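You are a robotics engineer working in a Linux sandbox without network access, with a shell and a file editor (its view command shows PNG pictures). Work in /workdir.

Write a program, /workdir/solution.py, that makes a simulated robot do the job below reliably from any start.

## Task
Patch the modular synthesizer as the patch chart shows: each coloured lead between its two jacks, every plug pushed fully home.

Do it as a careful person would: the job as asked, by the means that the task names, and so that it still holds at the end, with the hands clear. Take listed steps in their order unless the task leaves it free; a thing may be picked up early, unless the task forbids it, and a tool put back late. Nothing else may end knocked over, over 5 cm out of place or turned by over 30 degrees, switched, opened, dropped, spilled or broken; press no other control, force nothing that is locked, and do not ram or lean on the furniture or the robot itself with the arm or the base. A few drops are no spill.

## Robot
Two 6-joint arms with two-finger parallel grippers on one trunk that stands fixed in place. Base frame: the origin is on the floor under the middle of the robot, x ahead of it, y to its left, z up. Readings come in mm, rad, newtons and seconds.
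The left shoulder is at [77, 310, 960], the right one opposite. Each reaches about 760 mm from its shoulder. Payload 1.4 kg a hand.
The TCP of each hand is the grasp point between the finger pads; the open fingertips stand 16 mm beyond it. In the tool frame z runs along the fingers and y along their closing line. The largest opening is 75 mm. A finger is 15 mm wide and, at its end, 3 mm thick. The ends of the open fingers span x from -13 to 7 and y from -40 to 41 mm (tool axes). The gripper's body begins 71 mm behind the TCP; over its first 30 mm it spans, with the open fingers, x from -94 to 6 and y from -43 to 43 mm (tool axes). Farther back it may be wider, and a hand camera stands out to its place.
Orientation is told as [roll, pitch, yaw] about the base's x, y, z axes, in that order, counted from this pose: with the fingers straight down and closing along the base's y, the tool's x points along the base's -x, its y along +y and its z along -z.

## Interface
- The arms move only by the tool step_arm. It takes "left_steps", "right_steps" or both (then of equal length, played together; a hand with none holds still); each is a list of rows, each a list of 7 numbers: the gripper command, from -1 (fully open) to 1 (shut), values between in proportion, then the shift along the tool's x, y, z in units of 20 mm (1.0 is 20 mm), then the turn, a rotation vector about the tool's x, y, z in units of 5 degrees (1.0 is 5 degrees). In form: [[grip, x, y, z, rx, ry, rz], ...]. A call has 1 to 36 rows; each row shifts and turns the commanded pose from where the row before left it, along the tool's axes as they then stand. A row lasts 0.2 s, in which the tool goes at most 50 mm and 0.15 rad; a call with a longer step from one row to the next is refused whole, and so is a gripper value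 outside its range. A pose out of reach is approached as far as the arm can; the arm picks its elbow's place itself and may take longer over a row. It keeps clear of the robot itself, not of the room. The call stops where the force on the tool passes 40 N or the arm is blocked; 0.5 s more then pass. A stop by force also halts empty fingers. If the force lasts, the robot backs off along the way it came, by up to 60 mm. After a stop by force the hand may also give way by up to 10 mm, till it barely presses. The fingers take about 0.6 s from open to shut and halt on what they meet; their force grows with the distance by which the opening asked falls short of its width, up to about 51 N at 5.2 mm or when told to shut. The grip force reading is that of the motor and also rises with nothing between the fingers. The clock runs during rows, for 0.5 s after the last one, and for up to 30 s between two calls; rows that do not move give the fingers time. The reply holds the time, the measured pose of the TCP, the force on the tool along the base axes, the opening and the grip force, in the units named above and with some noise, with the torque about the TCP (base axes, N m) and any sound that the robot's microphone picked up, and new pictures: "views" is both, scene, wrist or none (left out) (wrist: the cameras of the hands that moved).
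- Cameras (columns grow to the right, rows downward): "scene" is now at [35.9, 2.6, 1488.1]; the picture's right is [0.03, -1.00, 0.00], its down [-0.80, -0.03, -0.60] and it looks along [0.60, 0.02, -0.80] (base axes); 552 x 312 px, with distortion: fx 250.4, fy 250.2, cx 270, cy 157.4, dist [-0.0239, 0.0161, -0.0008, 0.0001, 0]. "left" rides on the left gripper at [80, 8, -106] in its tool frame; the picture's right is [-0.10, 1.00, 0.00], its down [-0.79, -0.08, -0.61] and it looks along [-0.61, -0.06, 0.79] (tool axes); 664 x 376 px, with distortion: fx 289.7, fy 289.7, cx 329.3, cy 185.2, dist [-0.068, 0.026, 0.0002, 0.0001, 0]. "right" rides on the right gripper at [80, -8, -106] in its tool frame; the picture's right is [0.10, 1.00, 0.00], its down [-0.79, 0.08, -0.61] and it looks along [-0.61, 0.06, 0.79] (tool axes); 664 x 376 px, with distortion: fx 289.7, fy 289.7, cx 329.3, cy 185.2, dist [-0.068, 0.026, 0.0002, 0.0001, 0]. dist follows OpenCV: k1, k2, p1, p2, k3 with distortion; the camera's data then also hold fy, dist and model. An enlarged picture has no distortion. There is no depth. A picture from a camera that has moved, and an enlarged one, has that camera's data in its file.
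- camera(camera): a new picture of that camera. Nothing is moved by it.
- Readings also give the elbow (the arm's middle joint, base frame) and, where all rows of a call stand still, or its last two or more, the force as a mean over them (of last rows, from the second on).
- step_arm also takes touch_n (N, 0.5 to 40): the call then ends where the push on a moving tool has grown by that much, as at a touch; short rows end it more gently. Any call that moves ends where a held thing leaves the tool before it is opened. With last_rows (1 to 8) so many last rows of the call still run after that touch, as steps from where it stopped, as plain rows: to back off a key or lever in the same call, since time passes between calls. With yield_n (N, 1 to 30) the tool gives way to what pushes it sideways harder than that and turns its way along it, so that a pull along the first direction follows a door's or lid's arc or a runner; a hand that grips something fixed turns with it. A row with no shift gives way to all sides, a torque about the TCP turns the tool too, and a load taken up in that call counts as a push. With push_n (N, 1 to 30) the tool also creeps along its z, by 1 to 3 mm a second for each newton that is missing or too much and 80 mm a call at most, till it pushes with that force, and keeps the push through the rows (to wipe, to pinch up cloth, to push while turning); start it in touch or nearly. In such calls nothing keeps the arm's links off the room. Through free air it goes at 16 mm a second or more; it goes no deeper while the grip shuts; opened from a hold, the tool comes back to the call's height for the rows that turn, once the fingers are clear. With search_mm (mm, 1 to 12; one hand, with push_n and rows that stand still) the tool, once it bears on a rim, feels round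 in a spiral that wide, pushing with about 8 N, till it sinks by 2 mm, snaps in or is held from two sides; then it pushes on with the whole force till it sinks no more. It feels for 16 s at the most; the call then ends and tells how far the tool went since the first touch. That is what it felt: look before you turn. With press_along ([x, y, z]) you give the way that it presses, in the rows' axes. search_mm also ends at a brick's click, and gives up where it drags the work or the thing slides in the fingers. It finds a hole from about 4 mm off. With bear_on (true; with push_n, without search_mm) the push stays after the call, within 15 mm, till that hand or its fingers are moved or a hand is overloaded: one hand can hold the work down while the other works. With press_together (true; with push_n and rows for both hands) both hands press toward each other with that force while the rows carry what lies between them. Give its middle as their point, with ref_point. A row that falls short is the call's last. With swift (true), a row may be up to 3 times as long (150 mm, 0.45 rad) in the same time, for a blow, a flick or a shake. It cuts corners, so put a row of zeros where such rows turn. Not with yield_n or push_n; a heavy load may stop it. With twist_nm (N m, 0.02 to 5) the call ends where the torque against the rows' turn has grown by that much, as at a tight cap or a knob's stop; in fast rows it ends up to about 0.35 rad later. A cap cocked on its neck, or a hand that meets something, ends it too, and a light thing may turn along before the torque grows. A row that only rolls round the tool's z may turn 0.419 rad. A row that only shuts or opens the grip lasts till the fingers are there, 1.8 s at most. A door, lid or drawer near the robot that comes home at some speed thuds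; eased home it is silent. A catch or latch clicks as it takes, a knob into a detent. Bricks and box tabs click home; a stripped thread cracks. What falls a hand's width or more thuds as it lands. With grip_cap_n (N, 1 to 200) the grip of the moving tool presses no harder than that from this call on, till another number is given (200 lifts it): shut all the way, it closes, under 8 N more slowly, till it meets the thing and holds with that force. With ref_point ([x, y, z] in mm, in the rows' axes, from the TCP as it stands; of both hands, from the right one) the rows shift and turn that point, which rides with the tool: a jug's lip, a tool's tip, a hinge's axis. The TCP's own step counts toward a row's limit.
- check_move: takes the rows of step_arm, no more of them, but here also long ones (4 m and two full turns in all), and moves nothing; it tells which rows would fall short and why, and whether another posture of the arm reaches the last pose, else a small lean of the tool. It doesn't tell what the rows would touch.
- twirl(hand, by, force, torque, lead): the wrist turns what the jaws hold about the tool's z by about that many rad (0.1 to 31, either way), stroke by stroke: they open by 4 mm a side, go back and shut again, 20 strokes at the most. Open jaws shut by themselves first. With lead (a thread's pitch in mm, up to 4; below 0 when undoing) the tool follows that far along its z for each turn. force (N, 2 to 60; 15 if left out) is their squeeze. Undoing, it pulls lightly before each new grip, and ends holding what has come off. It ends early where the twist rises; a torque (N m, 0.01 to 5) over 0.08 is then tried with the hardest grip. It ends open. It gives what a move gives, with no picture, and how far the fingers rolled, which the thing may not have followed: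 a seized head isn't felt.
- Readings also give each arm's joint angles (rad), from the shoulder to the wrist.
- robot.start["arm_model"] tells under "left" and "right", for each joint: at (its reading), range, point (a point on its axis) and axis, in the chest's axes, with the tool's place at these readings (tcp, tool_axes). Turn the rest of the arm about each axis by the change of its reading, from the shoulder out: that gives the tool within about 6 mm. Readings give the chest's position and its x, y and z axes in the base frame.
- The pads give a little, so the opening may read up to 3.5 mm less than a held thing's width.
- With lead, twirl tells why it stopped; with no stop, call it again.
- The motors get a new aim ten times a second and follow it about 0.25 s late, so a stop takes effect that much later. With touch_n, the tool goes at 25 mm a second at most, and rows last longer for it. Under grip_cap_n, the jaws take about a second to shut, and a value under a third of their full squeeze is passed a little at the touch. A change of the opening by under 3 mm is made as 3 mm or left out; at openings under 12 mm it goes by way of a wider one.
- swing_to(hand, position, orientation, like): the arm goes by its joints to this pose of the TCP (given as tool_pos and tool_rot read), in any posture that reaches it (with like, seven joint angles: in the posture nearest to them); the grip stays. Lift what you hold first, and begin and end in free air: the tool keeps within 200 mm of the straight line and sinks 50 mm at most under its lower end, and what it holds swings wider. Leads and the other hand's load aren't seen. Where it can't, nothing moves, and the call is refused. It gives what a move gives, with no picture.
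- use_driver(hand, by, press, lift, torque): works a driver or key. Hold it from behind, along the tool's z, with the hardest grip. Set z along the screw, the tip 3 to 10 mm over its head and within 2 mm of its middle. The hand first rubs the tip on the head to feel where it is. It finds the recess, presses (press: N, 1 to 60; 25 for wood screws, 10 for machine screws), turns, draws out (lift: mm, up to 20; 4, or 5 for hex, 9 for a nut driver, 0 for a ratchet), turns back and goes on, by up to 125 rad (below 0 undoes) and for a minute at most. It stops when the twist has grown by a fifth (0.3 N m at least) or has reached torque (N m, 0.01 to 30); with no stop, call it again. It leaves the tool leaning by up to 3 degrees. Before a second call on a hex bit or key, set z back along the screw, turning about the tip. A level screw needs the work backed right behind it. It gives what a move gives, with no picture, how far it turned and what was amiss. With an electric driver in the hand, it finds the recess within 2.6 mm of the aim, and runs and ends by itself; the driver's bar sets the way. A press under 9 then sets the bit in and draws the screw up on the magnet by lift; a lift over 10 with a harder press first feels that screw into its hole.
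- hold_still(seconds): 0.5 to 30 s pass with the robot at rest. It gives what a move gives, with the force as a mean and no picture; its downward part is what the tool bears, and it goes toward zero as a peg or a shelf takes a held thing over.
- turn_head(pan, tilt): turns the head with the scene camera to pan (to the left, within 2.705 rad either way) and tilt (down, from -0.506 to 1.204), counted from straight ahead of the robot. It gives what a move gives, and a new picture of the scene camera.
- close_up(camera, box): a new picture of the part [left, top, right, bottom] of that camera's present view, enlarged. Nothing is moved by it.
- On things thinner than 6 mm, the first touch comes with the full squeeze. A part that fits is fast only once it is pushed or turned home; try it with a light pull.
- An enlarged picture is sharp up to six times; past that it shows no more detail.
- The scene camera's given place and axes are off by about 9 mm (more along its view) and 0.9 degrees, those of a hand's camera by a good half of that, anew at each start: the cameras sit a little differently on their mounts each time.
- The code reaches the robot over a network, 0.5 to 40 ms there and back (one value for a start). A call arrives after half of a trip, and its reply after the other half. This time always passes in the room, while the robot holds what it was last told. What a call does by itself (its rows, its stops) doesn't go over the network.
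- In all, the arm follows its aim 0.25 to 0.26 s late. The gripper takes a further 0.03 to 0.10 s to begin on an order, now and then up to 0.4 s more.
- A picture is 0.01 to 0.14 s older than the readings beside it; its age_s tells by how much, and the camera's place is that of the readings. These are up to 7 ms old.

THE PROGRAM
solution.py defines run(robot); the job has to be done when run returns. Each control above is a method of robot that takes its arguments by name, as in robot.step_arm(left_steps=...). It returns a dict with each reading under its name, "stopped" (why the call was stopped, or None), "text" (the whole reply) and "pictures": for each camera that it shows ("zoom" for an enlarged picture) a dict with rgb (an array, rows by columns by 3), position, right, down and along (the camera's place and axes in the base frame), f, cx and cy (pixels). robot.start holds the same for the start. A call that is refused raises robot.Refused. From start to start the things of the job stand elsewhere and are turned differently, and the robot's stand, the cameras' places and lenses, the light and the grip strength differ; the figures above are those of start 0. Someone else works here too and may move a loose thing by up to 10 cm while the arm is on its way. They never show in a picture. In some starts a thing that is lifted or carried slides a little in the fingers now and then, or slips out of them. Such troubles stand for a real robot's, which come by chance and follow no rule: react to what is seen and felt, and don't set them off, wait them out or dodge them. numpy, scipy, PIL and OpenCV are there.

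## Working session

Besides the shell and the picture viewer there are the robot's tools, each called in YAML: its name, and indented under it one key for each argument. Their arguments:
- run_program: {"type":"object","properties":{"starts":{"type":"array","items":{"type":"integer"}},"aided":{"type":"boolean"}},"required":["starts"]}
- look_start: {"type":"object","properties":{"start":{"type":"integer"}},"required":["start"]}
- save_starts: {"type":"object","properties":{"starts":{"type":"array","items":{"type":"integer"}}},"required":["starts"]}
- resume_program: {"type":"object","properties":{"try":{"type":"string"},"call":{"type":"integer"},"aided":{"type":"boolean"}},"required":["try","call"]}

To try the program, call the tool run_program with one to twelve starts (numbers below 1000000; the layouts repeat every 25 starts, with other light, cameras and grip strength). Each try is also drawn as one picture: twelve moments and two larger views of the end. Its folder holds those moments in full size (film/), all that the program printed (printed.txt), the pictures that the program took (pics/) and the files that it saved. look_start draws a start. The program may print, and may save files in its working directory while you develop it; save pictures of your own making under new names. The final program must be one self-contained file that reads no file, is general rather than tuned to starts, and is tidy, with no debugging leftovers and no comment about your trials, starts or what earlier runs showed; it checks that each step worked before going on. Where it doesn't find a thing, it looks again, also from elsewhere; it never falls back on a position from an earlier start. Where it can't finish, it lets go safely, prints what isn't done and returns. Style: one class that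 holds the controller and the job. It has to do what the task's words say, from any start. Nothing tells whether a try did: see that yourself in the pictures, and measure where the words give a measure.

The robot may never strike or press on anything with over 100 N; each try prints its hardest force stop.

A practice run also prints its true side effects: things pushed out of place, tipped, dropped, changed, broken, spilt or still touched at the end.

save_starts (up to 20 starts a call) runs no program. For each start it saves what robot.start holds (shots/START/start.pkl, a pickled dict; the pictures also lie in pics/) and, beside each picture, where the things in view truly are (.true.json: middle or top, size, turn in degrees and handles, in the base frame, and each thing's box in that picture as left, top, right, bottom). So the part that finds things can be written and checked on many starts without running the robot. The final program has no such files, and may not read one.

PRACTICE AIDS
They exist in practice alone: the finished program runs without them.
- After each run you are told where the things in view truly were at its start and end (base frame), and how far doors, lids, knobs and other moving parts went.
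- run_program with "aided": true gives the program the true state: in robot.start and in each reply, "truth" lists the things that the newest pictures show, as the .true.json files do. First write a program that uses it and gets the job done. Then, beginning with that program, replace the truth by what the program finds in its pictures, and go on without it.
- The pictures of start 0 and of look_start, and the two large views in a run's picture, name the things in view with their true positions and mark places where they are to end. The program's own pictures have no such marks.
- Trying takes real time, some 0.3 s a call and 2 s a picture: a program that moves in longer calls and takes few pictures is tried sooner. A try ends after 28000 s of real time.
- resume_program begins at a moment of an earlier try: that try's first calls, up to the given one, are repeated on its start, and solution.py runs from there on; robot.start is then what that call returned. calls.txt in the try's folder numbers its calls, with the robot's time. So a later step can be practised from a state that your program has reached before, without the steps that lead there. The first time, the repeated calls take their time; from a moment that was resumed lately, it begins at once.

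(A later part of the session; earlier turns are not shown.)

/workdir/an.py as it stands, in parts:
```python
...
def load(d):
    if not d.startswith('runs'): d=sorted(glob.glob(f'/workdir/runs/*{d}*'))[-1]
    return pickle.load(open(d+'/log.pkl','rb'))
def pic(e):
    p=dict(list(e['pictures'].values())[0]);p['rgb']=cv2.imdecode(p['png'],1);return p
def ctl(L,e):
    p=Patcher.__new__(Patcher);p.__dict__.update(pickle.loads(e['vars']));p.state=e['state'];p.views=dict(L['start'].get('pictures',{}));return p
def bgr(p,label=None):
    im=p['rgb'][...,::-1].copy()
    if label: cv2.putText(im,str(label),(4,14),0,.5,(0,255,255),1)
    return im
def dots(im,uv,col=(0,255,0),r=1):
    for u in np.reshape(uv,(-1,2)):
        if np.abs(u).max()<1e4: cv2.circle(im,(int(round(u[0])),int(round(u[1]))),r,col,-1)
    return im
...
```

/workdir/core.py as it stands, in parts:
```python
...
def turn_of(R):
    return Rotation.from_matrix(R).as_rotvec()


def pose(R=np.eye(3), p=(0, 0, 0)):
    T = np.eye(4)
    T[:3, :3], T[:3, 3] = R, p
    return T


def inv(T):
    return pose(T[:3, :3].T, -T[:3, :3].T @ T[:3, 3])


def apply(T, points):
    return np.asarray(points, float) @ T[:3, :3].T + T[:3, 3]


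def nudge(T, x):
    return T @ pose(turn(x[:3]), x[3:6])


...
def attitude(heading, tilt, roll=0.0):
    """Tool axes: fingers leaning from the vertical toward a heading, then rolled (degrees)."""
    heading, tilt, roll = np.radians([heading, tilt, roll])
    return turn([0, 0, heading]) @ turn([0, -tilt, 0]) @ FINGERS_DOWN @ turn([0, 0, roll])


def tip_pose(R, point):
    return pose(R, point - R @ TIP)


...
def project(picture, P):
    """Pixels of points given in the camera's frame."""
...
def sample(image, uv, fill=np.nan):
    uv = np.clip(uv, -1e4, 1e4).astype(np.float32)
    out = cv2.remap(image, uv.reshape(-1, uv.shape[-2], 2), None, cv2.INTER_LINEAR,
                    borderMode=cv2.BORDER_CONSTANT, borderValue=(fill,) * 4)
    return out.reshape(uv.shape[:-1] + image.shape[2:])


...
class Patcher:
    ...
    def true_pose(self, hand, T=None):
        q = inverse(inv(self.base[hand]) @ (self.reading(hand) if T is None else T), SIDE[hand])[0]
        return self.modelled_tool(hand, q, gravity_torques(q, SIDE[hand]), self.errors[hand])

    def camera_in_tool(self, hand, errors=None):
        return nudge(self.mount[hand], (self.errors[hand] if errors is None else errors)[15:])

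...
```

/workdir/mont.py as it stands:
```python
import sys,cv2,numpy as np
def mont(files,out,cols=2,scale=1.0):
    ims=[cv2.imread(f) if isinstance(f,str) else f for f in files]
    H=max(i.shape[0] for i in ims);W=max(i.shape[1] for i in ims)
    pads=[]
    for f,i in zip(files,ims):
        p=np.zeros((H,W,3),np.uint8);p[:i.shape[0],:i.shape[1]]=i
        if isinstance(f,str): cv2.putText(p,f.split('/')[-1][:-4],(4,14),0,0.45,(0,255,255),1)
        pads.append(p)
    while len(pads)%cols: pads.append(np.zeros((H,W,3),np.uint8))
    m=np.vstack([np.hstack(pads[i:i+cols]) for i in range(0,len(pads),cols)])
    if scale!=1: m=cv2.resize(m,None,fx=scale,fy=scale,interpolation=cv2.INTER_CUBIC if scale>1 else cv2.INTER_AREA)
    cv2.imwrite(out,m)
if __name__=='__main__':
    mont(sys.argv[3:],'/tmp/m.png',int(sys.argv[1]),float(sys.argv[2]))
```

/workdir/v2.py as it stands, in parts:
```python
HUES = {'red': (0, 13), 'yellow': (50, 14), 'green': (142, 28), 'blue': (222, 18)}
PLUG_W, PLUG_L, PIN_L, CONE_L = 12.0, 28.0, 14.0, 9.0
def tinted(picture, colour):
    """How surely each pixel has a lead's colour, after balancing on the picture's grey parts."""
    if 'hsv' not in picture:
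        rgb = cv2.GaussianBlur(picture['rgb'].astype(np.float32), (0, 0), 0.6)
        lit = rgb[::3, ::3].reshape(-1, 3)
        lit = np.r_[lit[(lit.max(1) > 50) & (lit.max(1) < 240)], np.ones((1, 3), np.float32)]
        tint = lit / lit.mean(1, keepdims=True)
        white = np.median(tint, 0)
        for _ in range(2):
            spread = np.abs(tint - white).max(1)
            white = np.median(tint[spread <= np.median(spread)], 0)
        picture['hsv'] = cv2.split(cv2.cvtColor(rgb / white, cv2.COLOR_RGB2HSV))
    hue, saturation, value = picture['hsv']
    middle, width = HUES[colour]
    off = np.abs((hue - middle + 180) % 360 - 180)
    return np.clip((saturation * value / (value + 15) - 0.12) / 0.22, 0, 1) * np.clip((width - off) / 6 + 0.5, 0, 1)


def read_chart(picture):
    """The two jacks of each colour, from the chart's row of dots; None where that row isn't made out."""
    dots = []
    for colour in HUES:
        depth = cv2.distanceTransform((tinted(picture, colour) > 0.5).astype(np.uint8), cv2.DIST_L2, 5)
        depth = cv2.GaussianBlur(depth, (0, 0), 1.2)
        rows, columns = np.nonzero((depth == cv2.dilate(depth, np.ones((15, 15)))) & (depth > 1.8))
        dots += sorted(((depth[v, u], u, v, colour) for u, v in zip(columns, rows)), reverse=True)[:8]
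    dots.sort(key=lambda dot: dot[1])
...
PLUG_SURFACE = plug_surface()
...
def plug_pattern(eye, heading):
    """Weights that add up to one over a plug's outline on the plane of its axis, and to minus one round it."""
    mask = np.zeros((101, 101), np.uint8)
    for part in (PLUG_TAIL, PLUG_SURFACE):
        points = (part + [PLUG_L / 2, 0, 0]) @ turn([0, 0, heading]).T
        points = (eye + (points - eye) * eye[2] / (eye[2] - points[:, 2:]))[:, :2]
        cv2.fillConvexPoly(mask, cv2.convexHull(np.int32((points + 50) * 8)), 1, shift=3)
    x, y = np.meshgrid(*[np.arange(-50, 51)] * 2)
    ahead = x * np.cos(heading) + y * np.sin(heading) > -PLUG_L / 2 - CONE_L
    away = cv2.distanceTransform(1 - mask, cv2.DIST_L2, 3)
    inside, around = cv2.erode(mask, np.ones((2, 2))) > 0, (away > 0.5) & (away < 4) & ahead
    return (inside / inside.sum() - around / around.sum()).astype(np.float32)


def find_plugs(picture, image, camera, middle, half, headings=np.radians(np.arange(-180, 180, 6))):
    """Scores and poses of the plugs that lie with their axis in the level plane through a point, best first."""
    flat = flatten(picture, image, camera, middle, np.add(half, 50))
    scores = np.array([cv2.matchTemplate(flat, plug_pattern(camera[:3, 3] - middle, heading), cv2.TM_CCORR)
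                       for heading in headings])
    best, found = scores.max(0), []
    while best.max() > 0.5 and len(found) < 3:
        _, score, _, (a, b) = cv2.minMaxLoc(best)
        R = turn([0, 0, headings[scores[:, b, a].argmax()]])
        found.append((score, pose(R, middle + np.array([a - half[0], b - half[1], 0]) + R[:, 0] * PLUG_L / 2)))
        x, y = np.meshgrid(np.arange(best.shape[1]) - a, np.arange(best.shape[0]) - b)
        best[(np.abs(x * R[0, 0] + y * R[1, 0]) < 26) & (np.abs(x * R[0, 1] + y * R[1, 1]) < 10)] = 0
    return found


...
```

View /tmp/m.png

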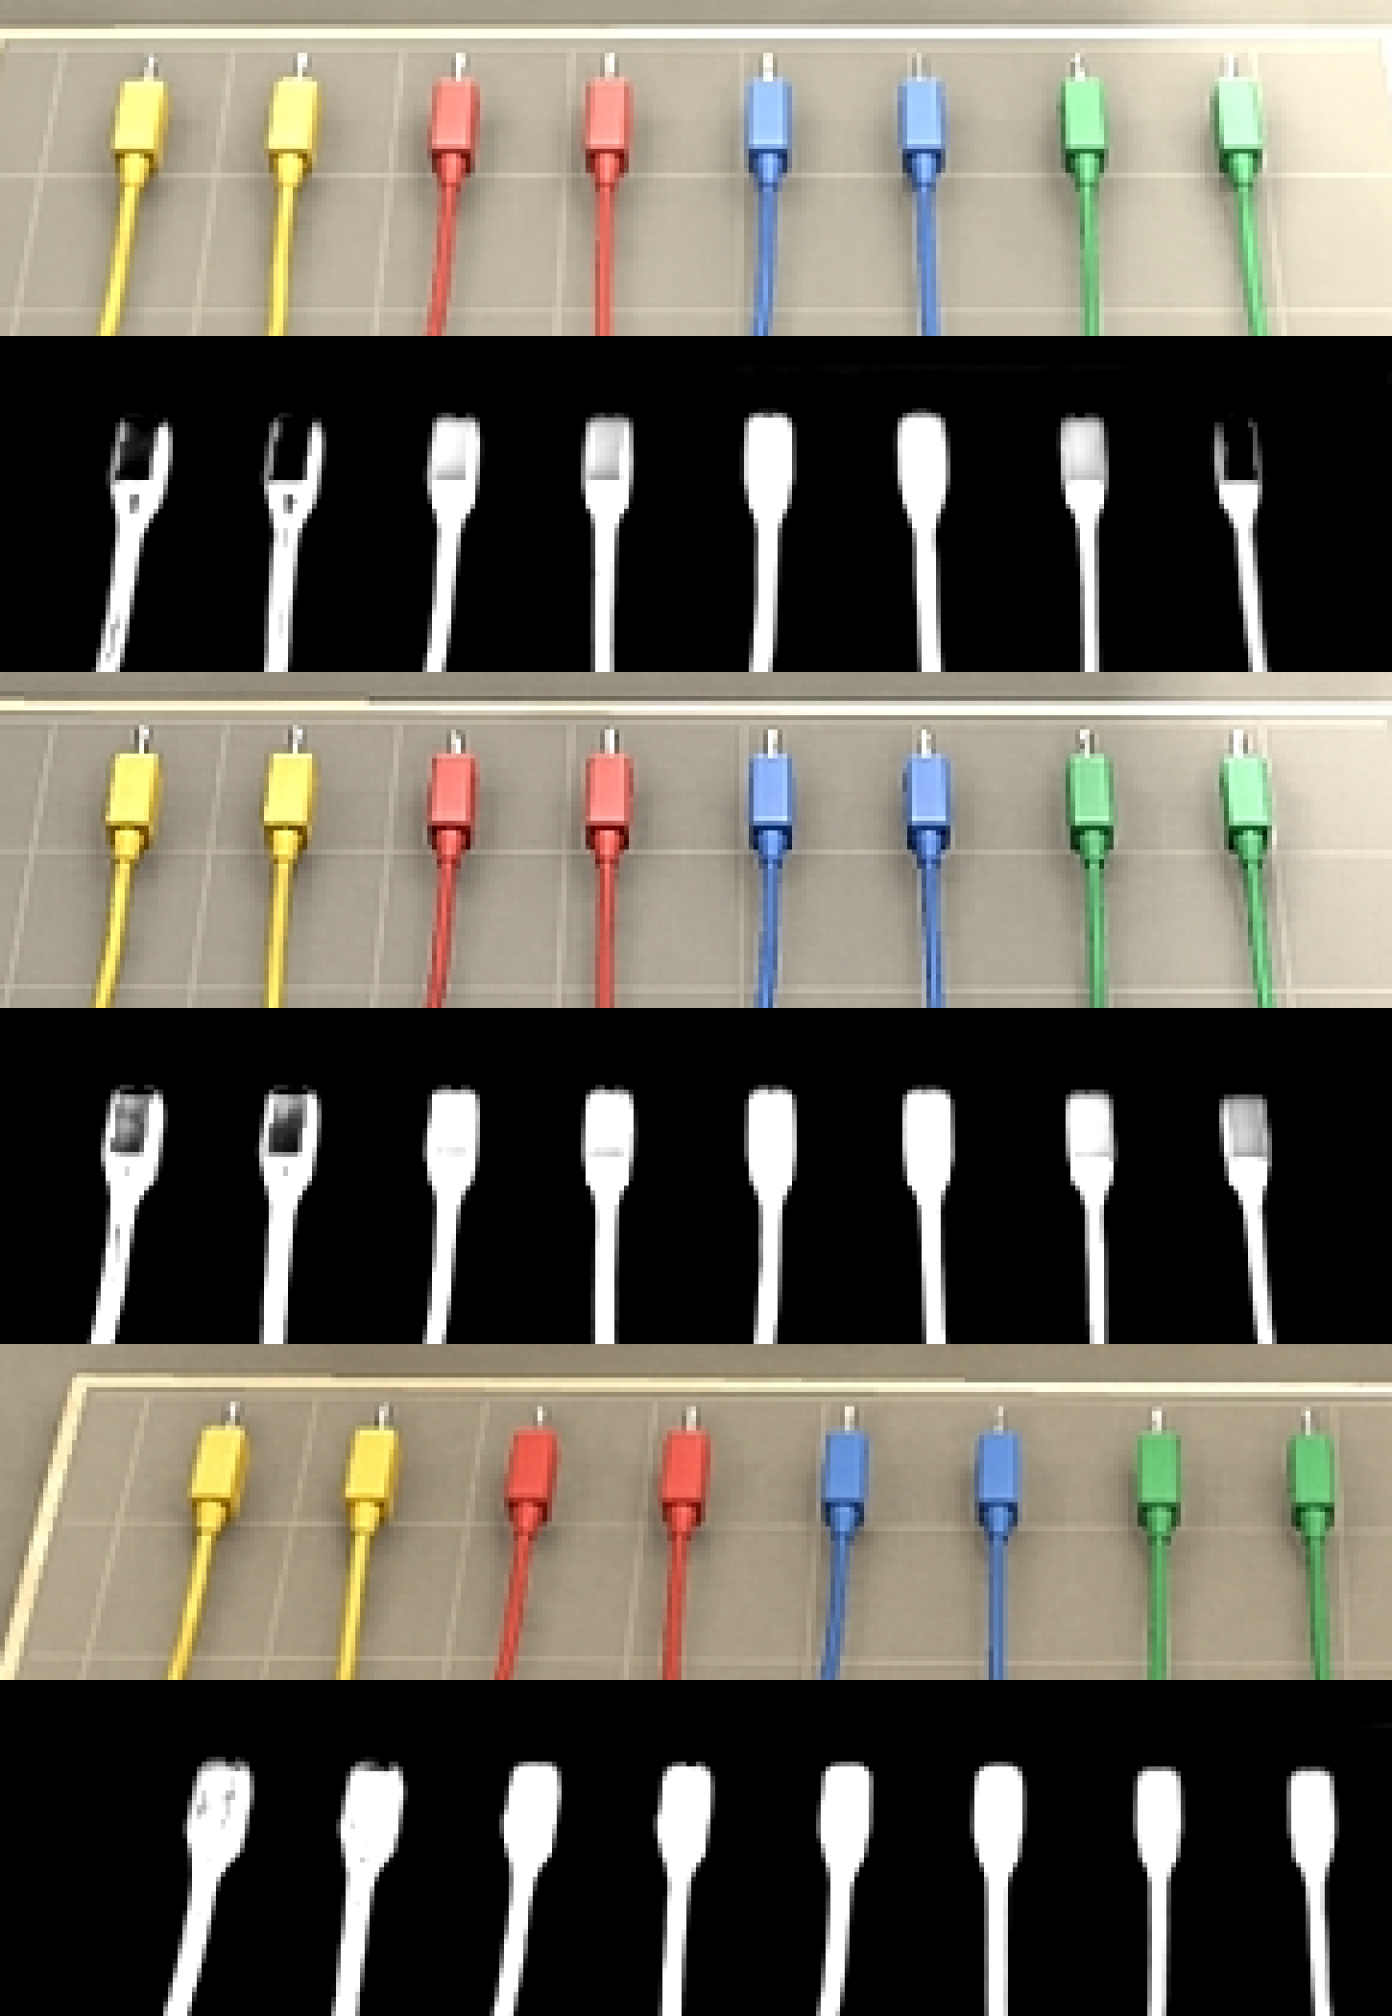

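```bash
cd /workdir && python3 - <<'E'
s=open('v2.py').read()
s=s.replace("HUES = {'red': (0, 13), 'yellow': (50, 14), 'green': (142, 28), 'blue': (222, 18)}","HUES = {'red': (355, 17), 'yellow': (57, 20), 'green': (138, 32), 'blue': (222, 20)}")
s=s.replace("""        picture['hsv'] = cv2.split(cv2.cvtColor(rgb / white, cv2.COLOR_RGB2HSV))
""","""        unclipped = np.clip((250 - rgb) / 25, 0, 1)
        balanced = rgb / white * unclipped + np.maximum(rgb / white, rgb) * (1 - unclipped)
        picture['hsv'] = cv2.split(cv2.cvtColor(np.minimum(balanced, 255), cv2.COLOR_RGB2HSV))
""")
s=s.replace("(saturation * value / (value + 15) - 0.12) / 0.22","(saturation * value / (value + 15) - 0.1) / 0.18")
a=s.index("    x, y = np.meshgrid(*[np.arange(-50, 51)] * 2)");b=s.index("def find_plugs")
s=s[:a]+'''    x, y = np.meshgrid(*[np.arange(-50, 51)] * 2)
    along, across = x * np.cos(heading) + y * np.sin(heading), y * np.cos(heading) - x * np.sin(heading)
    away = cv2.distanceTransform(1 - mask, cv2.DIST_L2, 3)
    inside = (mask > 0) * np.where((np.abs(across) > 2.5) | (along < -PLUG_L / 2), 1, 0.1)
    around = (away > 0.5) & (away < 4) & (along > -PLUG_L / 2 - CONE_L)
    return (inside / inside.sum() - around / around.sum()).astype(np.float32)


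'''+s[b:]
s=s.replace("best.max() > 0.5","best.max() > 0.4")
s+='''

def with_glare(picture, image, size):
    """Count white glare as colour where colour borders on it from two sides."""
    glare = np.clip((picture['rgb'].min(2).astype(np.float32) - 190) / 25, 0, 1)
    return np.maximum(image, glare * cv2.morphologyEx(np.clip(2 * image, 0, 1), cv2.MORPH_CLOSE, np.ones((size, size))))


def fit_plug(picture, colour, start, spread, reaches=(3, 2, 1, 0.6, 0.6)):
    """Fit a plug's outline near a pose in the camera; gives its pose and the share of the outline that agrees."""
    T, scale = start, picture['f'] / start[2, 3]
    image = with_glare(picture, tinted(picture, colour), int(16 * scale))
    rgb = cv2.GaussianBlur(picture['rgb'].astype(np.float32), (0, 0), 0.7)
    for reach in reaches:
        corners = project(picture, apply(T, PLUG_SURFACE))
        hull = cv2.convexHull(corners.astype(np.float32), returnPoints=False).ravel()
        hull = np.r_[hull, hull[0]]
        way = np.r_[0, np.cumsum(np.linalg.norm(np.diff(corners[hull], axis=0), axis=1))]
        points = np.stack([np.interp(np.linspace(0, way[-1], 90), way, c) for c in PLUG_SURFACE[hull].T], -1)
        uv = project(picture, apply(T, points))
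        normal = np.gradient(uv, axis=0)[:, ::-1] * [1, -1]
        normal *= np.sign((normal * (uv - uv.mean(0))).sum()) / np.linalg.norm(normal, axis=1)[:, None]
        span = max(reach * scale, 2.5)
        k = np.arange(-np.ceil(span) - 4, np.ceil(span) + 4.1, 0.5)
        line = uv[:, None] + k[:, None] * normal[:, None]
        shade, share = sample(rgb, line, 0), sample(image, line, 0)
        step = np.linalg.norm(shade[:, 8:-4] - shade[:, 4:-8], axis=2)
        leaves = np.clip(share[:, :-12] - share[:, 12:], 0, 1)
        before, here, after, k = step[:, :-2], step[:, 1:-1], step[:, 2:], k[7:-7]
        peaks = np.where((here >= before) & (here > after), np.sqrt(here) * leaves[:, 1:-1], 0)
        best = np.arange(len(uv)), (peaks * np.exp(-0.5 * (k / span) ** 2)).argmax(1)
        offset = k[best[1]] + 0.25 * (before - after)[best] / np.minimum((before - 2 * here + after)[best], -1e-6)
        seen, found = peaks[best] > 1.5, uv + offset[:, None] * normal

        def misfit(x):
            return ((project(picture, apply(nudge(T, x), points[seen])) - found[seen]) * normal[seen]).sum(1) / scale

        def cost(x):
            D = pose(p=(PLUG_L / 2, 0, 0)) @ inv(start) @ nudge(T, x) @ pose(p=(-PLUG_L / 2, 0, 0))
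            bounded = 2 * np.arcsinh(misfit(x) / (0.25 * reach)) / (1 + np.abs(misfit(x)) / reach) ** 0.5
            return np.r_[bounded / 4, np.r_[turn_of(D[:3, :3]), D[:3, 3]] / spread]

        x = least_squares(cost, np.zeros(6), x_scale=[0.03] * 3 + [1] * 3, ftol=1e-5).x
        agree = (np.abs(misfit(x)) < max(0.3, 0.7 / scale)).sum() / len(uv)
        T = nudge(T, x)
    picture['dbg'] = found[seen], project(picture, apply(T, points))
    return T, agree
'''
open('v2.py','w').write(s)
E
cat > /tmp/a.py <<'E'
exec(open('/workdir/an.py').read());import itertools
exec(open('/workdir/v2.py').read())
def go(L,e):
    p=ctl(L,e);P=pic(e);cam=inv(p.synth)@p.head
    for c in HUES:
        s=tinted(P,c)
        f=find_plugs(P,s,cam,np.array([80,0,2.]),(240,400))
        print(c,[(round(a,2),apply(T,[-11.5,0,0]).round(0)[:2].tolist(),round(np.degrees(np.arctan2(T[1,0],T[0,0])))) for a,T in f])
for d in sorted(glob.glob('runs/007*')):
    L=load(d)
    for e in L['log']:
        if e['n']==5: print(read_chart(pic(e)))
        if e['n']==6: go(L,e)
for r,n in(('010',53),('009',65),('010',70),('011',105)):
    L=load(r);e=[e for e in L['log'] if e['n']==n][0];go(L,e)
E
python3 /tmp/a.py
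cat > /tmp/b.py <<'E'
exec(open('/workdir/an.py').read());import itertools
exec(open('/workdir/v2.py').read())
ims=[]
for r,ns in(('010',(56,58,62,64,66,69,76)),('011',(98,102)),('015',(111,))):
  L=load(r)
  for e in L['log']:
    if e['n'] not in ns: continue
    p=ctl(L,e);P=pic(e);h='right';tool=inv(p.synth)@p.true_pose(h);cam=tool@p.camera_in_tool(h)
    t=time.time()
    if r=='010' and e['n']<63:
        sc=P['f']/170
        f=find_plugs(P,with_glare(P,tinted(P,'green'),int(16*sc)),cam,np.array([38,-292,-7.]),(30,30),np.radians(np.arange(-20,50,4)))
        print([(round(a,2),apply(T,[-11.5,0,0]).round(0).tolist(),round(np.degrees(np.arctan2(T[1,0],T[0,0])))) for a,T in f])
        G=inv(cam)@f[0][1];sp=[.1,.08,.1,4,3,4]
    else:
        H=inv(tip_pose(attitude(0,30),np.array([-19,0,1.])));G=inv(p.camera_in_tool(h))@H;sp=[.03,.08,.03,4,1,3]
    T,ag=fit_plug(P,'green',G,np.array(sp))
    Wd=cam@T;Hh=tip_pose(attitude(0,30),np.zeros(3))@p.camera_in_tool(h)@T
    print(r,e['n'],'agree',round(ag,2),'centre',apply(Wd,[-11.5,0,0]),'rot',np.degrees(turn_of(Wd[:3,:3])),'pin tip in hand',apply(Hh,[14,0,0]),np.degrees(turn_of(Hh[:3,:3])),round(time.time()-t,2))
    im=cv2.resize(bgr(P,e['n']),None,fx=2,fy=2);dots(im,P['dbg'][0]*2+.5,(0,0,255),2);dots(im,P['dbg'][1]*2+.5,(255,255,0),1)
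    c=(P['dbg'][1].mean(0)*2).astype(int);im=cv2.copyMakeBorder(im,220,220,220,220,0)[c[1]:c[1]+440,c[0]:c[0]+440]
    ims.append(im[::-1,::-1].copy())
mont(ims,'/tmp/m.png',4,1)
E
python3 /tmp/b.py
```

```text
{'red': [0, 5], 'yellow': [1, 2], 'green': [4, 7], 'blue': [6, 8]}
red [(0.76, [264.0, 23.0], 0), (0.75, [264.0, 68.0], 0), (0.49, [151.0, 66.0], -174)]
yellow [(0.64, [264.0, 114.0], 6), (0.62, [263.0, 158.0], 6), (0.5, [153.0, 156.0], -174)]
green [(0.82, [264.0, -113.0], 0), (0.81, [264.0, -157.0], 0), (0.49, [233.0, -109.0], 168)]
blue [(0.79, [264.0, -23.0], 0), (0.77, [264.0, -67.0], 0), (0.51, [151.0, -66.0], 174)]
None
red [(0.8, [264.0, 23.0], 0), (0.76, [264.0, 67.0], 0), (0.49, [234.0, 20.0], -168)]
yellow [(0.66, [264.0, 113.0], 0), (0.62, [264.0, 158.0], 0), (0.5, [152.0, 156.0], -174)]
green [(0.82, [264.0, -113.0], 0), (0.6, [262.0, -157.0], 0), (0.47, [234.0, -115.0], -174)]
blue [(0.8, [266.0, -23.0], 0), (0.79, [266.0, -67.0], 0), (0.49, [235.0, -24.0], -174)]
{'red': [0, 5], 'yellow': [1, 2], 'green': [4, 7], 'blue': [6, 8]}
red [(0.8, [264.0, 23.0], 0), (0.78, [264.0, 67.0], 0), (0.49, [234.0, 20.0], -168)]
yellow [(0.65, [264.0, 114.0], 6), (0.63, [264.0, 158.0], 6), (0.5, [150.0, 111.0], -180)]
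green [(0.84, [264.0, -113.0], 0), (0.81, [264.0, -157.0], 0), (0.48, [234.0, -115.0], -174)]
blue [(0.81, [266.0, -23.0], 0), (0.8, [266.0, -67.0], 0), (0.5, [235.0, -20.0], 168)]
{'red': [0, 5], 'yellow': [1, 2], 'green': [4, 7], 'blue': [6, 8]}
red [(0.83, [264.0, 67.0], 0), (0.83, [264.0, 23.0], 0), (0.5, [233.0, 70.0], 168)]
yellow [(0.79, [264.0, 113.0], 0), (0.78, [264.0, 157.0], 0), (0.49, [233.0, 116.0], 168)]
green [(0.83, [264.0, -114.0], 0), (0.82, [264.0, -158.0], 0), (0.49, [233.0, -110.0], 168)]
blue [(0.84, [264.0, -24.0], 0), (0.83, [264.0, -68.0], 0), (0.5, [234.0, -20.0], 168)]
{'red': [0, 5], 'yellow': [1, 2], 'green': [4, 7], 'blue': [6, 8]}
red [(0.8, [264.0, 23.0], 0), (0.76, [264.0, 67.0], 0), (0.5, [234.0, 24.0], 174)]
yellow [(0.66, [265.0, 113.0], 6), (0.62, [265.0, 158.0], 6), (0.52, [150.0, 111.0], -180)]
green [(0.79, [264.0, -114.0], 0), (0.78, [264.0, -158.0], 0), (0.48, [234.0, -154.0], 168)]
blue [(0.75, [266.0, -23.0], 0), (0.73, [266.0, -67.0], 0), (0.5, [235.0, -20.0], 168)]
{'red': [0, 5], 'yellow': [1, 2], 'green': [4, 7], 'blue': [6, 8]}
red [(0.8, [262.0, 23.0], 0), (0.79, [264.0, 67.0], 0), (0.49, [232.0, 20.0], -168)]
yellow [(0.67, [264.0, 114.0], 0), (0.65, [264.0, 158.0], 0), (0.51, [152.0, 155.0], -174)]
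green [(0.8, [262.0, -157.0], 0), (0.8, [262.0, -113.0], 0), (0.48, [232.0, -160.0], -168)]
blue [(0.82, [264.0, -67.0], 0), (0.81, [264.0, -23.0], 0), (0.49, [233.0, -70.0], -168)]
red [(0.79, [266.0, 23.0], 0), (0.78, [266.0, 67.0], 0), (0.5, [235.0, 70.0], 168)]
yellow [(0.66, [266.0, 113.0], 6), (0.65, [265.0, 158.0], 6), (0.51, [150.0, 111.0], -180)]
green [(0.79, [30.0, -349.0], -30), (0.71, [35.0, -288.0], 12), (0.43, [-88.0, -313.0], -180)]
blue [(0.77, [266.0, -23.0], 0), (0.76, [266.0, -68.0], 0), (0.5, [151.0, -66.0], 174)]
red [(0.79, [266.0, 23.0], 0), (0.77, [266.0, 67.0], 0), (0.5, [235.0, 70.0], 168)]
yellow [(0.66, [266.0, 113.0], 6), (0.65, [265.0, 158.0], 6), (0.51, [150.0, 111.0], -180)]
green [(0.81, [27.0, -279.0], -24), (0.72, [38.0, -254.0], 12), (0.44, [-47.0, -253.0], -24)]
blue [(0.77, [266.0, -23.0], 0), (0.76, [266.0, -68.0], 0), (0.5, [151.0, -66.0], 174)]
red [(0.79, [266.0, 23.0], 0), (0.78, [266.0, 67.0], 0), (0.51, [235.0, 70.0], 168)]
yellow [(0.66, [266.0, 113.0], 6), (0.66, [265.0, 158.0], 6), (0.51, [150.0, 111.0], -180)]
green [(0.71, [-94.0, -232.0], -66), (0.43, [-79.0, -93.0], 12), (0.41, [-146.0, -128.0], 132)]
blue [(0.76, [266.0, -23.0], 0), (0.76, [266.0, -68.0], 0), (0.5, [235.0, -20.0], 168)]
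red [(0.8, [264.0, 23.0], 0), (0.78, [264.0, 67.0], 0), (0.5, [234.0, 70.0], 168)]
yellow [(0.68, [264.0, 113.0], 0), (0.66, [264.0, 158.0], 6), (0.5, [150.0, 111.0], -180)]
green [(0.84, [-26.0, -86.0], 30), (0.72, [-102.0, -234.0], -84), (0.4, [-136.0, -130.0], -180)]
blue [(0.78, [266.0, -23.0], 0), (0.76, [264.0, -68.0], 0), (0.5, [151.0, -66.0], 174)]
[(0.76, [40.0, -288.0, -7.0], 16)]
010 56 agree 0.64 centre [  44.66 -286.8    -9.02] rot [ 0.65  0.83 16.01] pin tip in hand [ 37.06   6.31 -37.98] [0.97 1.16 2.01] 0.27
[(0.58, [50.0, -285.0, -7.0], 16)]
010 58 agree 0.46 centre [  52.11 -285.59   -7.2 ] rot [ 1.09  0.96 13.55] pin tip in hand [ 44.62   4.58 -36.26] [ 1.41  1.25 -0.45] 0.22
[(0.79, [41.0, -288.0, -7.0], 16), (0.44, [67.0, -281.0, -7.0], 16)]
010 62 agree 0.72 centre [  42.97 -288.05   -7.4 ] rot [ 0.42  2.47 14.  ] pin tip in hand [36.72  3.7  -3.83] [ 0.87  2.61 -0.01] 0.16
010 64 agree 0.63 centre [  44.15 -290.26   -7.47] rot [-0.41  0.94 13.65] pin tip in hand [36.97  0.57 -3.29] [-0.09  1.37 -0.34] 0.12
010 66 agree 0.66 centre [  41.94 -289.94   33.62] rot [-0.43  2.03 13.72] pin tip in hand [36.41  0.56 -3.21] [-0.15  1.93 -0.35] 0.13
010 69 agree 0.68 centre [-51.08 -83.79  25.56] rot [-0.16  1.    0.17] pin tip in hand [38.65  0.88 -3.82] [-0.41  1.26 -0.07] 0.13
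010 76 agree 0.64 centre [-29.9  -82.17  25.02] rot [ 0.1   1.98 -0.06] pin tip in hand [35.34  0.7  -3.04] [ 0.23  2.4  -0.15] 0.12
011 98 agree 0.56 centre [-23.55 -84.66  14.69] rot [-1.59  7.65  0.37] pin tip in hand [34.91  0.36 -2.77] [-0.29  2.33 -0.67] 0.12
011 102 agree 0.02 centre [-28.13 -85.06  56.72] rot [-1.42  5.41  1.22] pin tip in hand [32.52  0.02 -1.41] [-0.07 -0.21  0.04] 0.18
015 111 agree 0.66 centre [ -3.69 -84.62  30.53] rot [-0.1   2.14  0.2 ] pin tip in hand [35.38  0.79 -3.45] [-0.09  2.82 -0.06] 0.15
```

View /tmp/m.png

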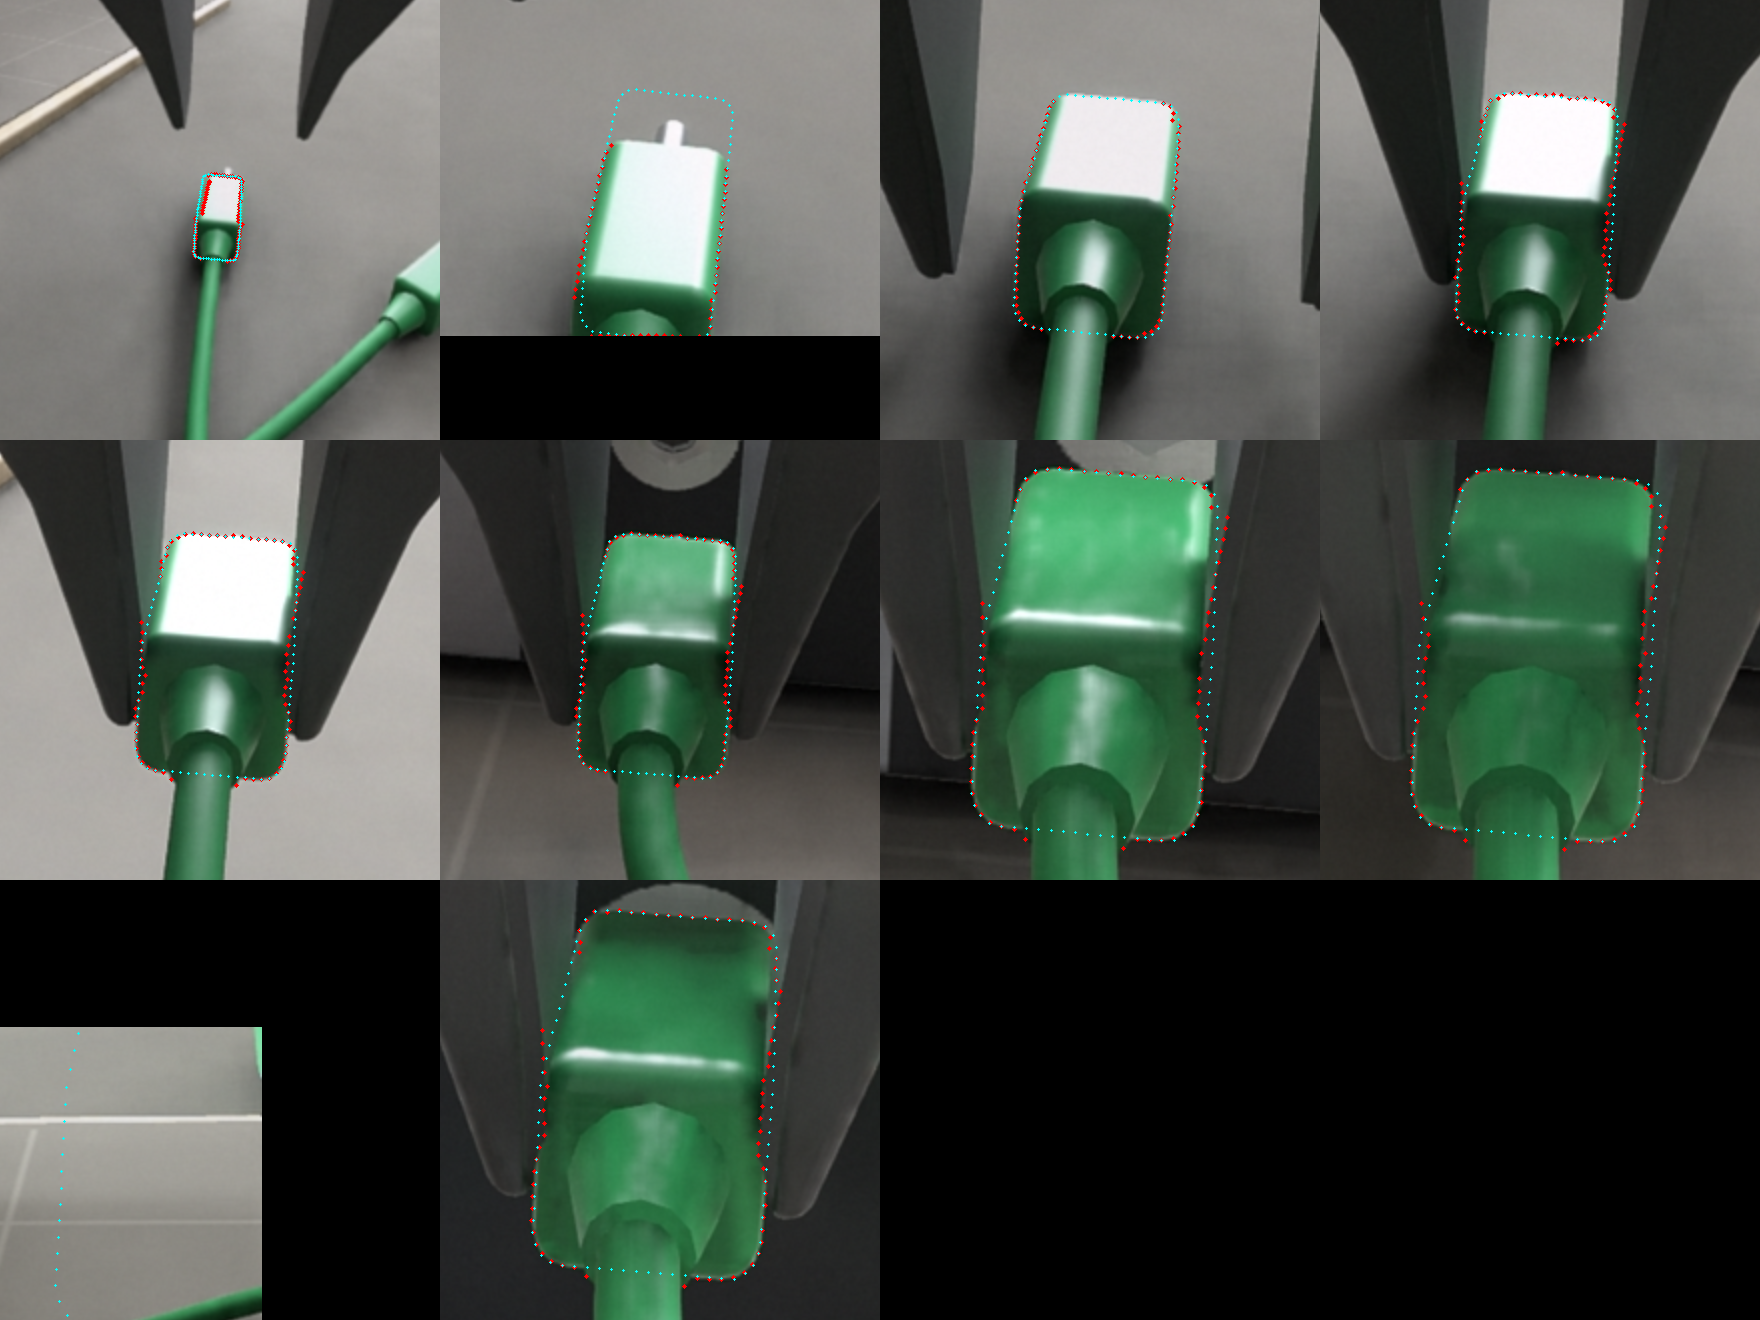

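```bash
cd /workdir && python3 - <<'E'
s=open('v2.py').read()
s=s.replace("HUES = {'red': (355, 17), 'yellow': (57, 20), 'green': (138, 32), 'blue': (222, 20)}","HUES = {'red': (355, 17, 0.14), 'yellow': (57, 19, 0.2), 'green': (138, 32, 0.1), 'blue': (222, 20, 0.14)}")
a=s.index("    middle, width = HUES[colour]");b=s.index("def read_chart")
s=s[:a]+'''    middle, width, palest = HUES[colour]
    chroma = saturation * value * np.clip((width - np.abs((hue - middle + 180) % 360 - 180)) / 6 + 0.5, 0, 1)
    blur_edge = np.clip(chroma / (cv2.dilate(chroma, np.ones((5, 5))) + 1) * 3 - 1, 0, 1)
    return np.minimum(np.clip((chroma / (value + 15) - palest) / 0.15, 0, 1), blur_edge)


'''+s[b:]
open('v2.py','w').write(s)
E
python3 /tmp/a.py;python3 /tmp/b.py
```

```text
{'red': [0, 5], 'yellow': [1, 2], 'green': [4, 7], 'blue': [6, 8]}
red [(0.78, [264.0, 23.0], 0), (0.78, [264.0, 68.0], 0), (0.45, [233.0, 65.0], -174)]
yellow [(0.79, [264.0, 114.0], 0), (0.77, [262.0, 158.0], 0), (0.45, [154.0, 155.0], -174)]
green [(0.76, [264.0, -113.0], 0), (0.75, [264.0, -158.0], 0), (0.44, [233.0, -160.0], -174)]
blue [(0.78, [264.0, -67.0], 0), (0.76, [264.0, -23.0], 0), (0.45, [152.0, -65.0], 174)]
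{'red': [0, 5], 'yellow': [1, 2], 'green': [4, 7], 'blue': [6, 8]}
red [(0.83, [264.0, 23.0], 0), (0.81, [264.0, 67.0], 0), (0.46, [234.0, 65.0], -174)]
yellow [(0.75, [262.0, 157.0], 0), (0.7, [262.0, 113.0], 0), (0.45, [152.0, 155.0], -174)]
green [(0.76, [266.0, -114.0], 0), (0.56, [264.0, -158.0], 0), (0.44, [235.0, -116.0], -174)]
blue [(0.82, [266.0, -23.0], 0), (0.81, [266.0, -67.0], 0), (0.45, [236.0, -70.0], -174)]
{'red': [0, 5], 'yellow': [1, 2], 'green': [4, 7], 'blue': [6, 8]}
red [(0.83, [264.0, 23.0], 0), (0.81, [264.0, 67.0], 0), (0.46, [234.0, 65.0], -174)]
yellow [(0.8, [264.0, 113.0], 0), (0.77, [264.0, 157.0], 0), (0.44, [233.0, 155.0], -174)]
green [(0.78, [264.0, -158.0], 0), (0.77, [266.0, -113.0], 0), (0.44, [235.0, -116.0], -174)]
blue [(0.8, [266.0, -23.0], 0), (0.79, [266.0, -67.0], 0), (0.44, [235.0, -26.0], -174)]
{'red': [0, 5], 'yellow': [1, 2], 'green': [4, 7], 'blue': [6, 8]}
red [(0.77, [264.0, 23.0], 0), (0.77, [264.0, 67.0], 0), (0.46, [233.0, 70.0], 168)]
yellow [(0.78, [262.0, 157.0], 0), (0.78, [262.0, 113.0], 0), (0.46, [232.0, 116.0], 168)]
green [(0.73, [264.0, -158.0], 0), (0.73, [264.0, -114.0], 0), (0.44, [233.0, -110.0], 168)]
blue [(0.74, [264.0, -68.0], 0), (0.71, [264.0, -24.0], 0), (0.44, [152.0, -65.0], 174)]
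{'red': [0, 5], 'yellow': [1, 2], 'green': [4, 7], 'blue': [6, 8]}
red [(0.82, [264.0, 67.0], 0), (0.79, [264.0, 23.0], 0), (0.45, [234.0, 71.0], 168)]
yellow [(0.81, [264.0, 113.0], 0), (0.8, [264.0, 157.0], 0), (0.46, [233.0, 115.0], 174)]
green [(0.77, [264.0, -158.0], 0), (0.77, [264.0, -114.0], 0), (0.43, [234.0, -110.0], 174)]
blue [(0.77, [264.0, -23.0], 0), (0.77, [264.0, -68.0], 0), (0.45, [234.0, -20.0], 174)]
{'red': [0, 5], 'yellow': [1, 2], 'green': [4, 7], 'blue': [6, 8]}
red [(0.78, [262.0, 67.0], 0), (0.76, [262.0, 23.0], 0), (0.45, [232.0, 64.0], -174)]
yellow [(0.84, [262.0, 157.0], 0), (0.83, [262.0, 113.0], 0), (0.46, [231.0, 110.0], -174)]
green [(0.68, [264.0, -157.0], 0), (0.68, [264.0, -113.0], 0), (0.44, [233.0, -160.0], -174)]
blue [(0.71, [264.0, -23.0], 0), (0.69, [264.0, -67.0], 0), (0.43, [233.0, -70.0], -174)]
red [(0.8, [264.0, 23.0], 0), (0.79, [264.0, 67.0], 0), (0.44, [234.0, 25.0], 174)]
yellow [(0.8, [264.0, 113.0], 0), (0.78, [264.0, 157.0], 0), (0.44, [234.0, 115.0], 174)]
green [(0.71, [37.0, -289.0], 12), (0.71, [31.0, -350.0], -30), (0.41, [6.0, -292.0], -174)]
blue [(0.77, [266.0, -68.0], 0), (0.76, [266.0, -23.0], 0), (0.44, [235.0, -20.0], 174)]
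red [(0.8, [264.0, 23.0], 0), (0.79, [264.0, 67.0], 0), (0.45, [234.0, 70.0], 174)]
yellow [(0.8, [264.0, 113.0], 0), (0.78, [264.0, 157.0], 0), (0.44, [234.0, 115.0], 174)]
green [(0.74, [39.0, -256.0], 6), (0.74, [28.0, -280.0], -24)]
blue [(0.77, [266.0, -23.0], 0), (0.77, [266.0, -68.0], 0), (0.44, [235.0, -20.0], 174)]
red [(0.79, [264.0, 67.0], 0), (0.79, [264.0, 23.0], 0), (0.45, [234.0, 70.0], 174)]
yellow [(0.8, [264.0, 113.0], 0), (0.78, [264.0, 157.0], 0), (0.44, [234.0, 115.0], 174)]
green [(0.53, [-93.0, -232.0], -66)]
blue [(0.76, [266.0, -68.0], 0), (0.76, [266.0, -23.0], 0), (0.44, [235.0, -20.0], 174)]
red [(0.82, [264.0, 23.0], 0), (0.81, [264.0, 67.0], 0), (0.45, [234.0, 25.0], 174)]
yellow [(0.82, [264.0, 113.0], 0), (0.79, [264.0, 157.0], 0), (0.45, [233.0, 116.0], 168)]
green [(0.68, [-26.0, -86.0], 30), (0.59, [-103.0, -234.0], -90)]
blue [(0.8, [266.0, -68.0], 0), (0.79, [266.0, -23.0], 0), (0.44, [235.0, -19.0], 168)]
[(0.72, [41.0, -288.0, -7.0], 16)]
010 56 agree 0.66 centre [  44.89 -286.71   -9.16] rot [ 0.62  0.87 16.11] pin tip in hand [ 37.3    6.38 -38.13] [0.94 1.21 2.11] 0.19
[(0.58, [50.0, -285.0, -7.0], 16)]
010 58 agree 0.46 centre [  51.88 -285.65   -7.1 ] rot [ 1.23  0.94 13.56] pin tip in hand [ 44.38   4.58 -36.14] [ 1.55  1.2  -0.44] 0.2
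[(0.79, [41.0, -288.0, -7.0], 16), (0.45, [67.0, -281.0, -7.0], 16)]
010 62 agree 0.72 centre [  43.02 -288.05   -7.38] rot [ 0.34  2.25 13.97] pin tip in hand [36.77  3.68 -3.73] [ 0.76  2.39 -0.04] 0.16
010 64 agree 0.67 centre [  44.73 -290.07   -7.73] rot [-0.5   0.62 13.81] pin tip in hand [37.58  0.69 -3.42] [-0.22  1.06 -0.19] 0.12
010 66 agree 0.63 centre [  41.99 -289.91   33.59] rot [-0.51  2.   13.74] pin tip in hand [36.47  0.58 -3.22] [-0.24  1.91 -0.33] 0.1
010 69 agree 0.7 centre [-50.75 -83.76  25.42] rot [-0.41  0.85  0.16] pin tip in hand [38.98  0.9  -3.9 ] [-0.66  1.11 -0.08] 0.1
010 76 agree 0.62 centre [-29.85 -82.15  25.  ] rot [ 0.03  1.99 -0.  ] pin tip in hand [35.39  0.75 -3.06] [ 0.15  2.41 -0.09] 0.1
011 98 agree 0.58 centre [-22.92 -84.56  14.33] rot [-1.36  7.36  0.81] pin tip in hand [35.58  0.66 -2.94] [-0.08  2.04 -0.22] 0.11
011 102 agree 0.02 centre [-28.13 -85.06  56.72] rot [-1.42  5.41  1.22] pin tip in hand [32.52  0.02 -1.41] [-0.07 -0.21  0.04] 0.16
015 111 agree 0.67 centre [ -3.69 -84.63  30.53] rot [-0.06  2.14  0.18] pin tip in hand [35.38  0.77 -3.46] [-0.06  2.83 -0.08] 0.13
```

```bash
cd /workdir && python3 - <<'E'
s=open('v2.py').read()
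a=s.index("    chroma = saturation * value * np.clip");b=s.index("def read_chart")
s=s[:a]+'''    off = np.abs((hue - middle + 180) % 360 - 180)
    return np.clip((saturation * value / (value + 15) - palest) / 0.15, 0, 1) * np.clip((width - off) / 6 + 0.5, 0, 1)


'''+s[b:]
a=s.index("    inside = (mask > 0) * np.where");b=s.index("def find_plugs")
s=s[:a]+'''    inside = mask > 0
    around = ((away > 0.5) & (away < 4) & (along > -PLUG_L / 2 - CONE_L)) * 1.0
    around += (away > 2) & (away < 10) & (along > 0) & (np.abs(across) < 8)
    return (inside / inside.sum() - around / around.sum()).astype(np.float32)


'''+s[b:]
s=s.replace("""    scores = np.array([cv2.matchTemplate(flat,""","""    thick = cv2.morphologyEx(cv2.morphologyEx(flat, cv2.MORPH_CLOSE, np.ones((3, 3))), cv2.MORPH_OPEN,
                             cv2.getStructuringElement(cv2.MORPH_ELLIPSE, (11, 11)))
    flat = 0.6 * thick + 0.4 * flat
    scores = np.array([cv2.matchTemplate(flat,""")
s=s.replace("best.max() > 0.4","best.max() > 0.3")
open('v2.py','w').write(s)
E
python3 /tmp/a.py | grep -v "^{";python3 /tmp/b.py | head -6
```

```text
red [(0.81, [264.0, 23.0], 0), (0.81, [264.0, 68.0], 0), (0.43, [232.0, 23.0], -180)]
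yellow [(0.79, [262.0, 114.0], 6), (0.78, [262.0, 158.0], 6), (0.41, [232.0, 156.0], -180)]
green [(0.82, [264.0, -113.0], 0), (0.82, [264.0, -157.0], 0), (0.42, [232.0, -157.0], -180)]
blue [(0.84, [264.0, -23.0], 0), (0.83, [264.0, -67.0], 0), (0.44, [234.0, -23.0], -180)]
red [(0.84, [264.0, 23.0], 0), (0.82, [264.0, 67.0], 0), (0.44, [234.0, 23.0], -180)]
yellow [(0.69, [262.0, 157.0], 0), (0.59, [262.0, 113.0], 0), (0.4, [232.0, 157.0], -180)]
green [(0.82, [264.0, -113.0], 0), (0.42, [260.0, -157.0], 0), (0.4, [234.0, -113.0], -180)]
blue [(0.84, [266.0, -67.0], 0), (0.84, [264.0, -23.0], 0), (0.44, [234.0, -67.0], -180)]
red [(0.85, [264.0, 23.0], 0), (0.83, [264.0, 67.0], 0), (0.45, [234.0, 23.0], -180)]
yellow [(0.8, [262.0, 113.0], 0), (0.78, [262.0, 157.0], 0), (0.42, [232.0, 113.0], -180)]
green [(0.84, [264.0, -113.0], 0), (0.81, [264.0, -157.0], 0), (0.42, [234.0, -113.0], -180)]
blue [(0.85, [264.0, -23.0], 0), (0.84, [266.0, -67.0], 0), (0.44, [234.0, -67.0], -180)]
red [(0.86, [264.0, 67.0], 0), (0.85, [264.0, 23.0], 0), (0.41, [233.0, 70.0], 168)]
yellow [(0.83, [262.0, 113.0], 0), (0.83, [262.0, 157.0], 0), (0.41, [232.0, 116.0], 168)]
green [(0.85, [264.0, -114.0], 0), (0.84, [264.0, -158.0], 0), (0.4, [233.0, -110.0], 168)]
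blue [(0.86, [264.0, -68.0], 0), (0.85, [264.0, -24.0], 0), (0.42, [234.0, -20.0], 168)]
red [(0.84, [264.0, 23.0], 0), (0.82, [264.0, 67.0], 0), (0.45, [234.0, 23.0], -180)]
yellow [(0.78, [264.0, 113.0], 0), (0.78, [264.0, 158.0], 6), (0.46, [234.0, 113.0], -180)]
green [(0.81, [264.0, -114.0], 0), (0.8, [264.0, -158.0], -6), (0.42, [234.0, -113.0], -180)]
blue [(0.81, [264.0, -23.0], 0), (0.81, [266.0, -67.0], 0), (0.46, [234.0, -67.0], -180)]
red [(0.85, [262.0, 23.0], 0), (0.84, [264.0, 67.0], 0), (0.43, [233.0, 66.0], -174)]
yellow [(0.83, [262.0, 113.0], 0), (0.82, [262.0, 157.0], 0), (0.42, [231.0, 111.0], -174)]
green [(0.82, [264.0, -113.0], 0), (0.82, [264.0, -157.0], 0), (0.4, [233.0, -114.0], -174)]
blue [(0.85, [264.0, -67.0], 0), (0.85, [264.0, -23.0], 0), (0.42, [233.0, -24.0], -174)]
red [(0.83, [266.0, 67.0], 0), (0.83, [266.0, 23.0], 0), (0.46, [234.0, 67.0], -180)]
yellow [(0.8, [266.0, 113.0], 0), (0.79, [264.0, 158.0], 6), (0.46, [234.0, 113.0], -180)]
green [(0.81, [30.0, -349.0], -30), (0.73, [35.0, -288.0], 12), (0.33, [1.0, -337.0], 168)]
blue [(0.82, [266.0, -23.0], 0), (0.8, [266.0, -68.0], 0), (0.44, [234.0, -23.0], -180)]
red [(0.83, [266.0, 67.0], 0), (0.83, [264.0, 23.0], 0), (0.46, [234.0, 67.0], -180)]
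yellow [(0.8, [266.0, 113.0], 0), (0.79, [264.0, 158.0], 6), (0.46, [234.0, 113.0], -180)]
green [(0.85, [27.0, -279.0], -24), (0.75, [38.0, -254.0], 12), (0.48, [-9.0, -264.0], 168)]
blue [(0.82, [266.0, -23.0], 0), (0.8, [266.0, -68.0], 0), (0.44, [234.0, -23.0], -180)]
red [(0.84, [266.0, 67.0], 0), (0.82, [266.0, 23.0], 0), (0.46, [234.0, 67.0], -180)]
yellow [(0.8, [264.0, 158.0], 6), (0.79, [266.0, 113.0], 0), (0.45, [234.0, 113.0], -180)]
green [(0.73, [-94.0, -232.0], -66)]
blue [(0.82, [266.0, -23.0], 0), (0.8, [266.0, -68.0], 0), (0.44, [234.0, -23.0], -180)]
red [(0.84, [264.0, 67.0], 0), (0.83, [264.0, 23.0], 0), (0.44, [234.0, 67.0], -180)]
yellow [(0.82, [264.0, 113.0], 0), (0.79, [264.0, 157.0], 0), (0.43, [232.0, 113.0], -180)]
green [(0.84, [-26.0, -86.0], 30), (0.74, [-102.0, -234.0], -90), (0.31, [-90.0, -245.0], -42)]
blue [(0.82, [266.0, -23.0], 0), (0.81, [264.0, -68.0], 0), (0.44, [234.0, -23.0], -180)]
[(0.76, [37.0, -289.0, -7.0], 16), (0.35, [62.0, -281.0, -7.0], 20)]
010 56 agree 0.64 centre [  44.42 -286.88   -8.83] rot [ 0.7   1.19 15.96] pin tip in hand [ 36.81   6.26 -37.94] [1.06 1.51 1.96] 0.2
[(0.6, [43.0, -287.0, -7.0], 16), (0.3, [69.0, -281.0, -7.0], 12)]
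010 58 agree 0.58 centre [  42.94 -287.79   -7.68] rot [ 0.38  1.97 14.01] pin tip in hand [ 35.17   4.87 -37.15] [0.84 2.33 0.02] 0.16
[(0.8, [40.0, -288.0, -7.0], 16), (0.42, [66.0, -281.0, -7.0], 16)]
010 62 agree 0.71 centre [  42.95 -288.07   -7.34] rot [ 0.34  2.35 13.96] pin tip in hand [36.7   3.66 -3.73] [ 0.77  2.5  -0.06] 0.12
```

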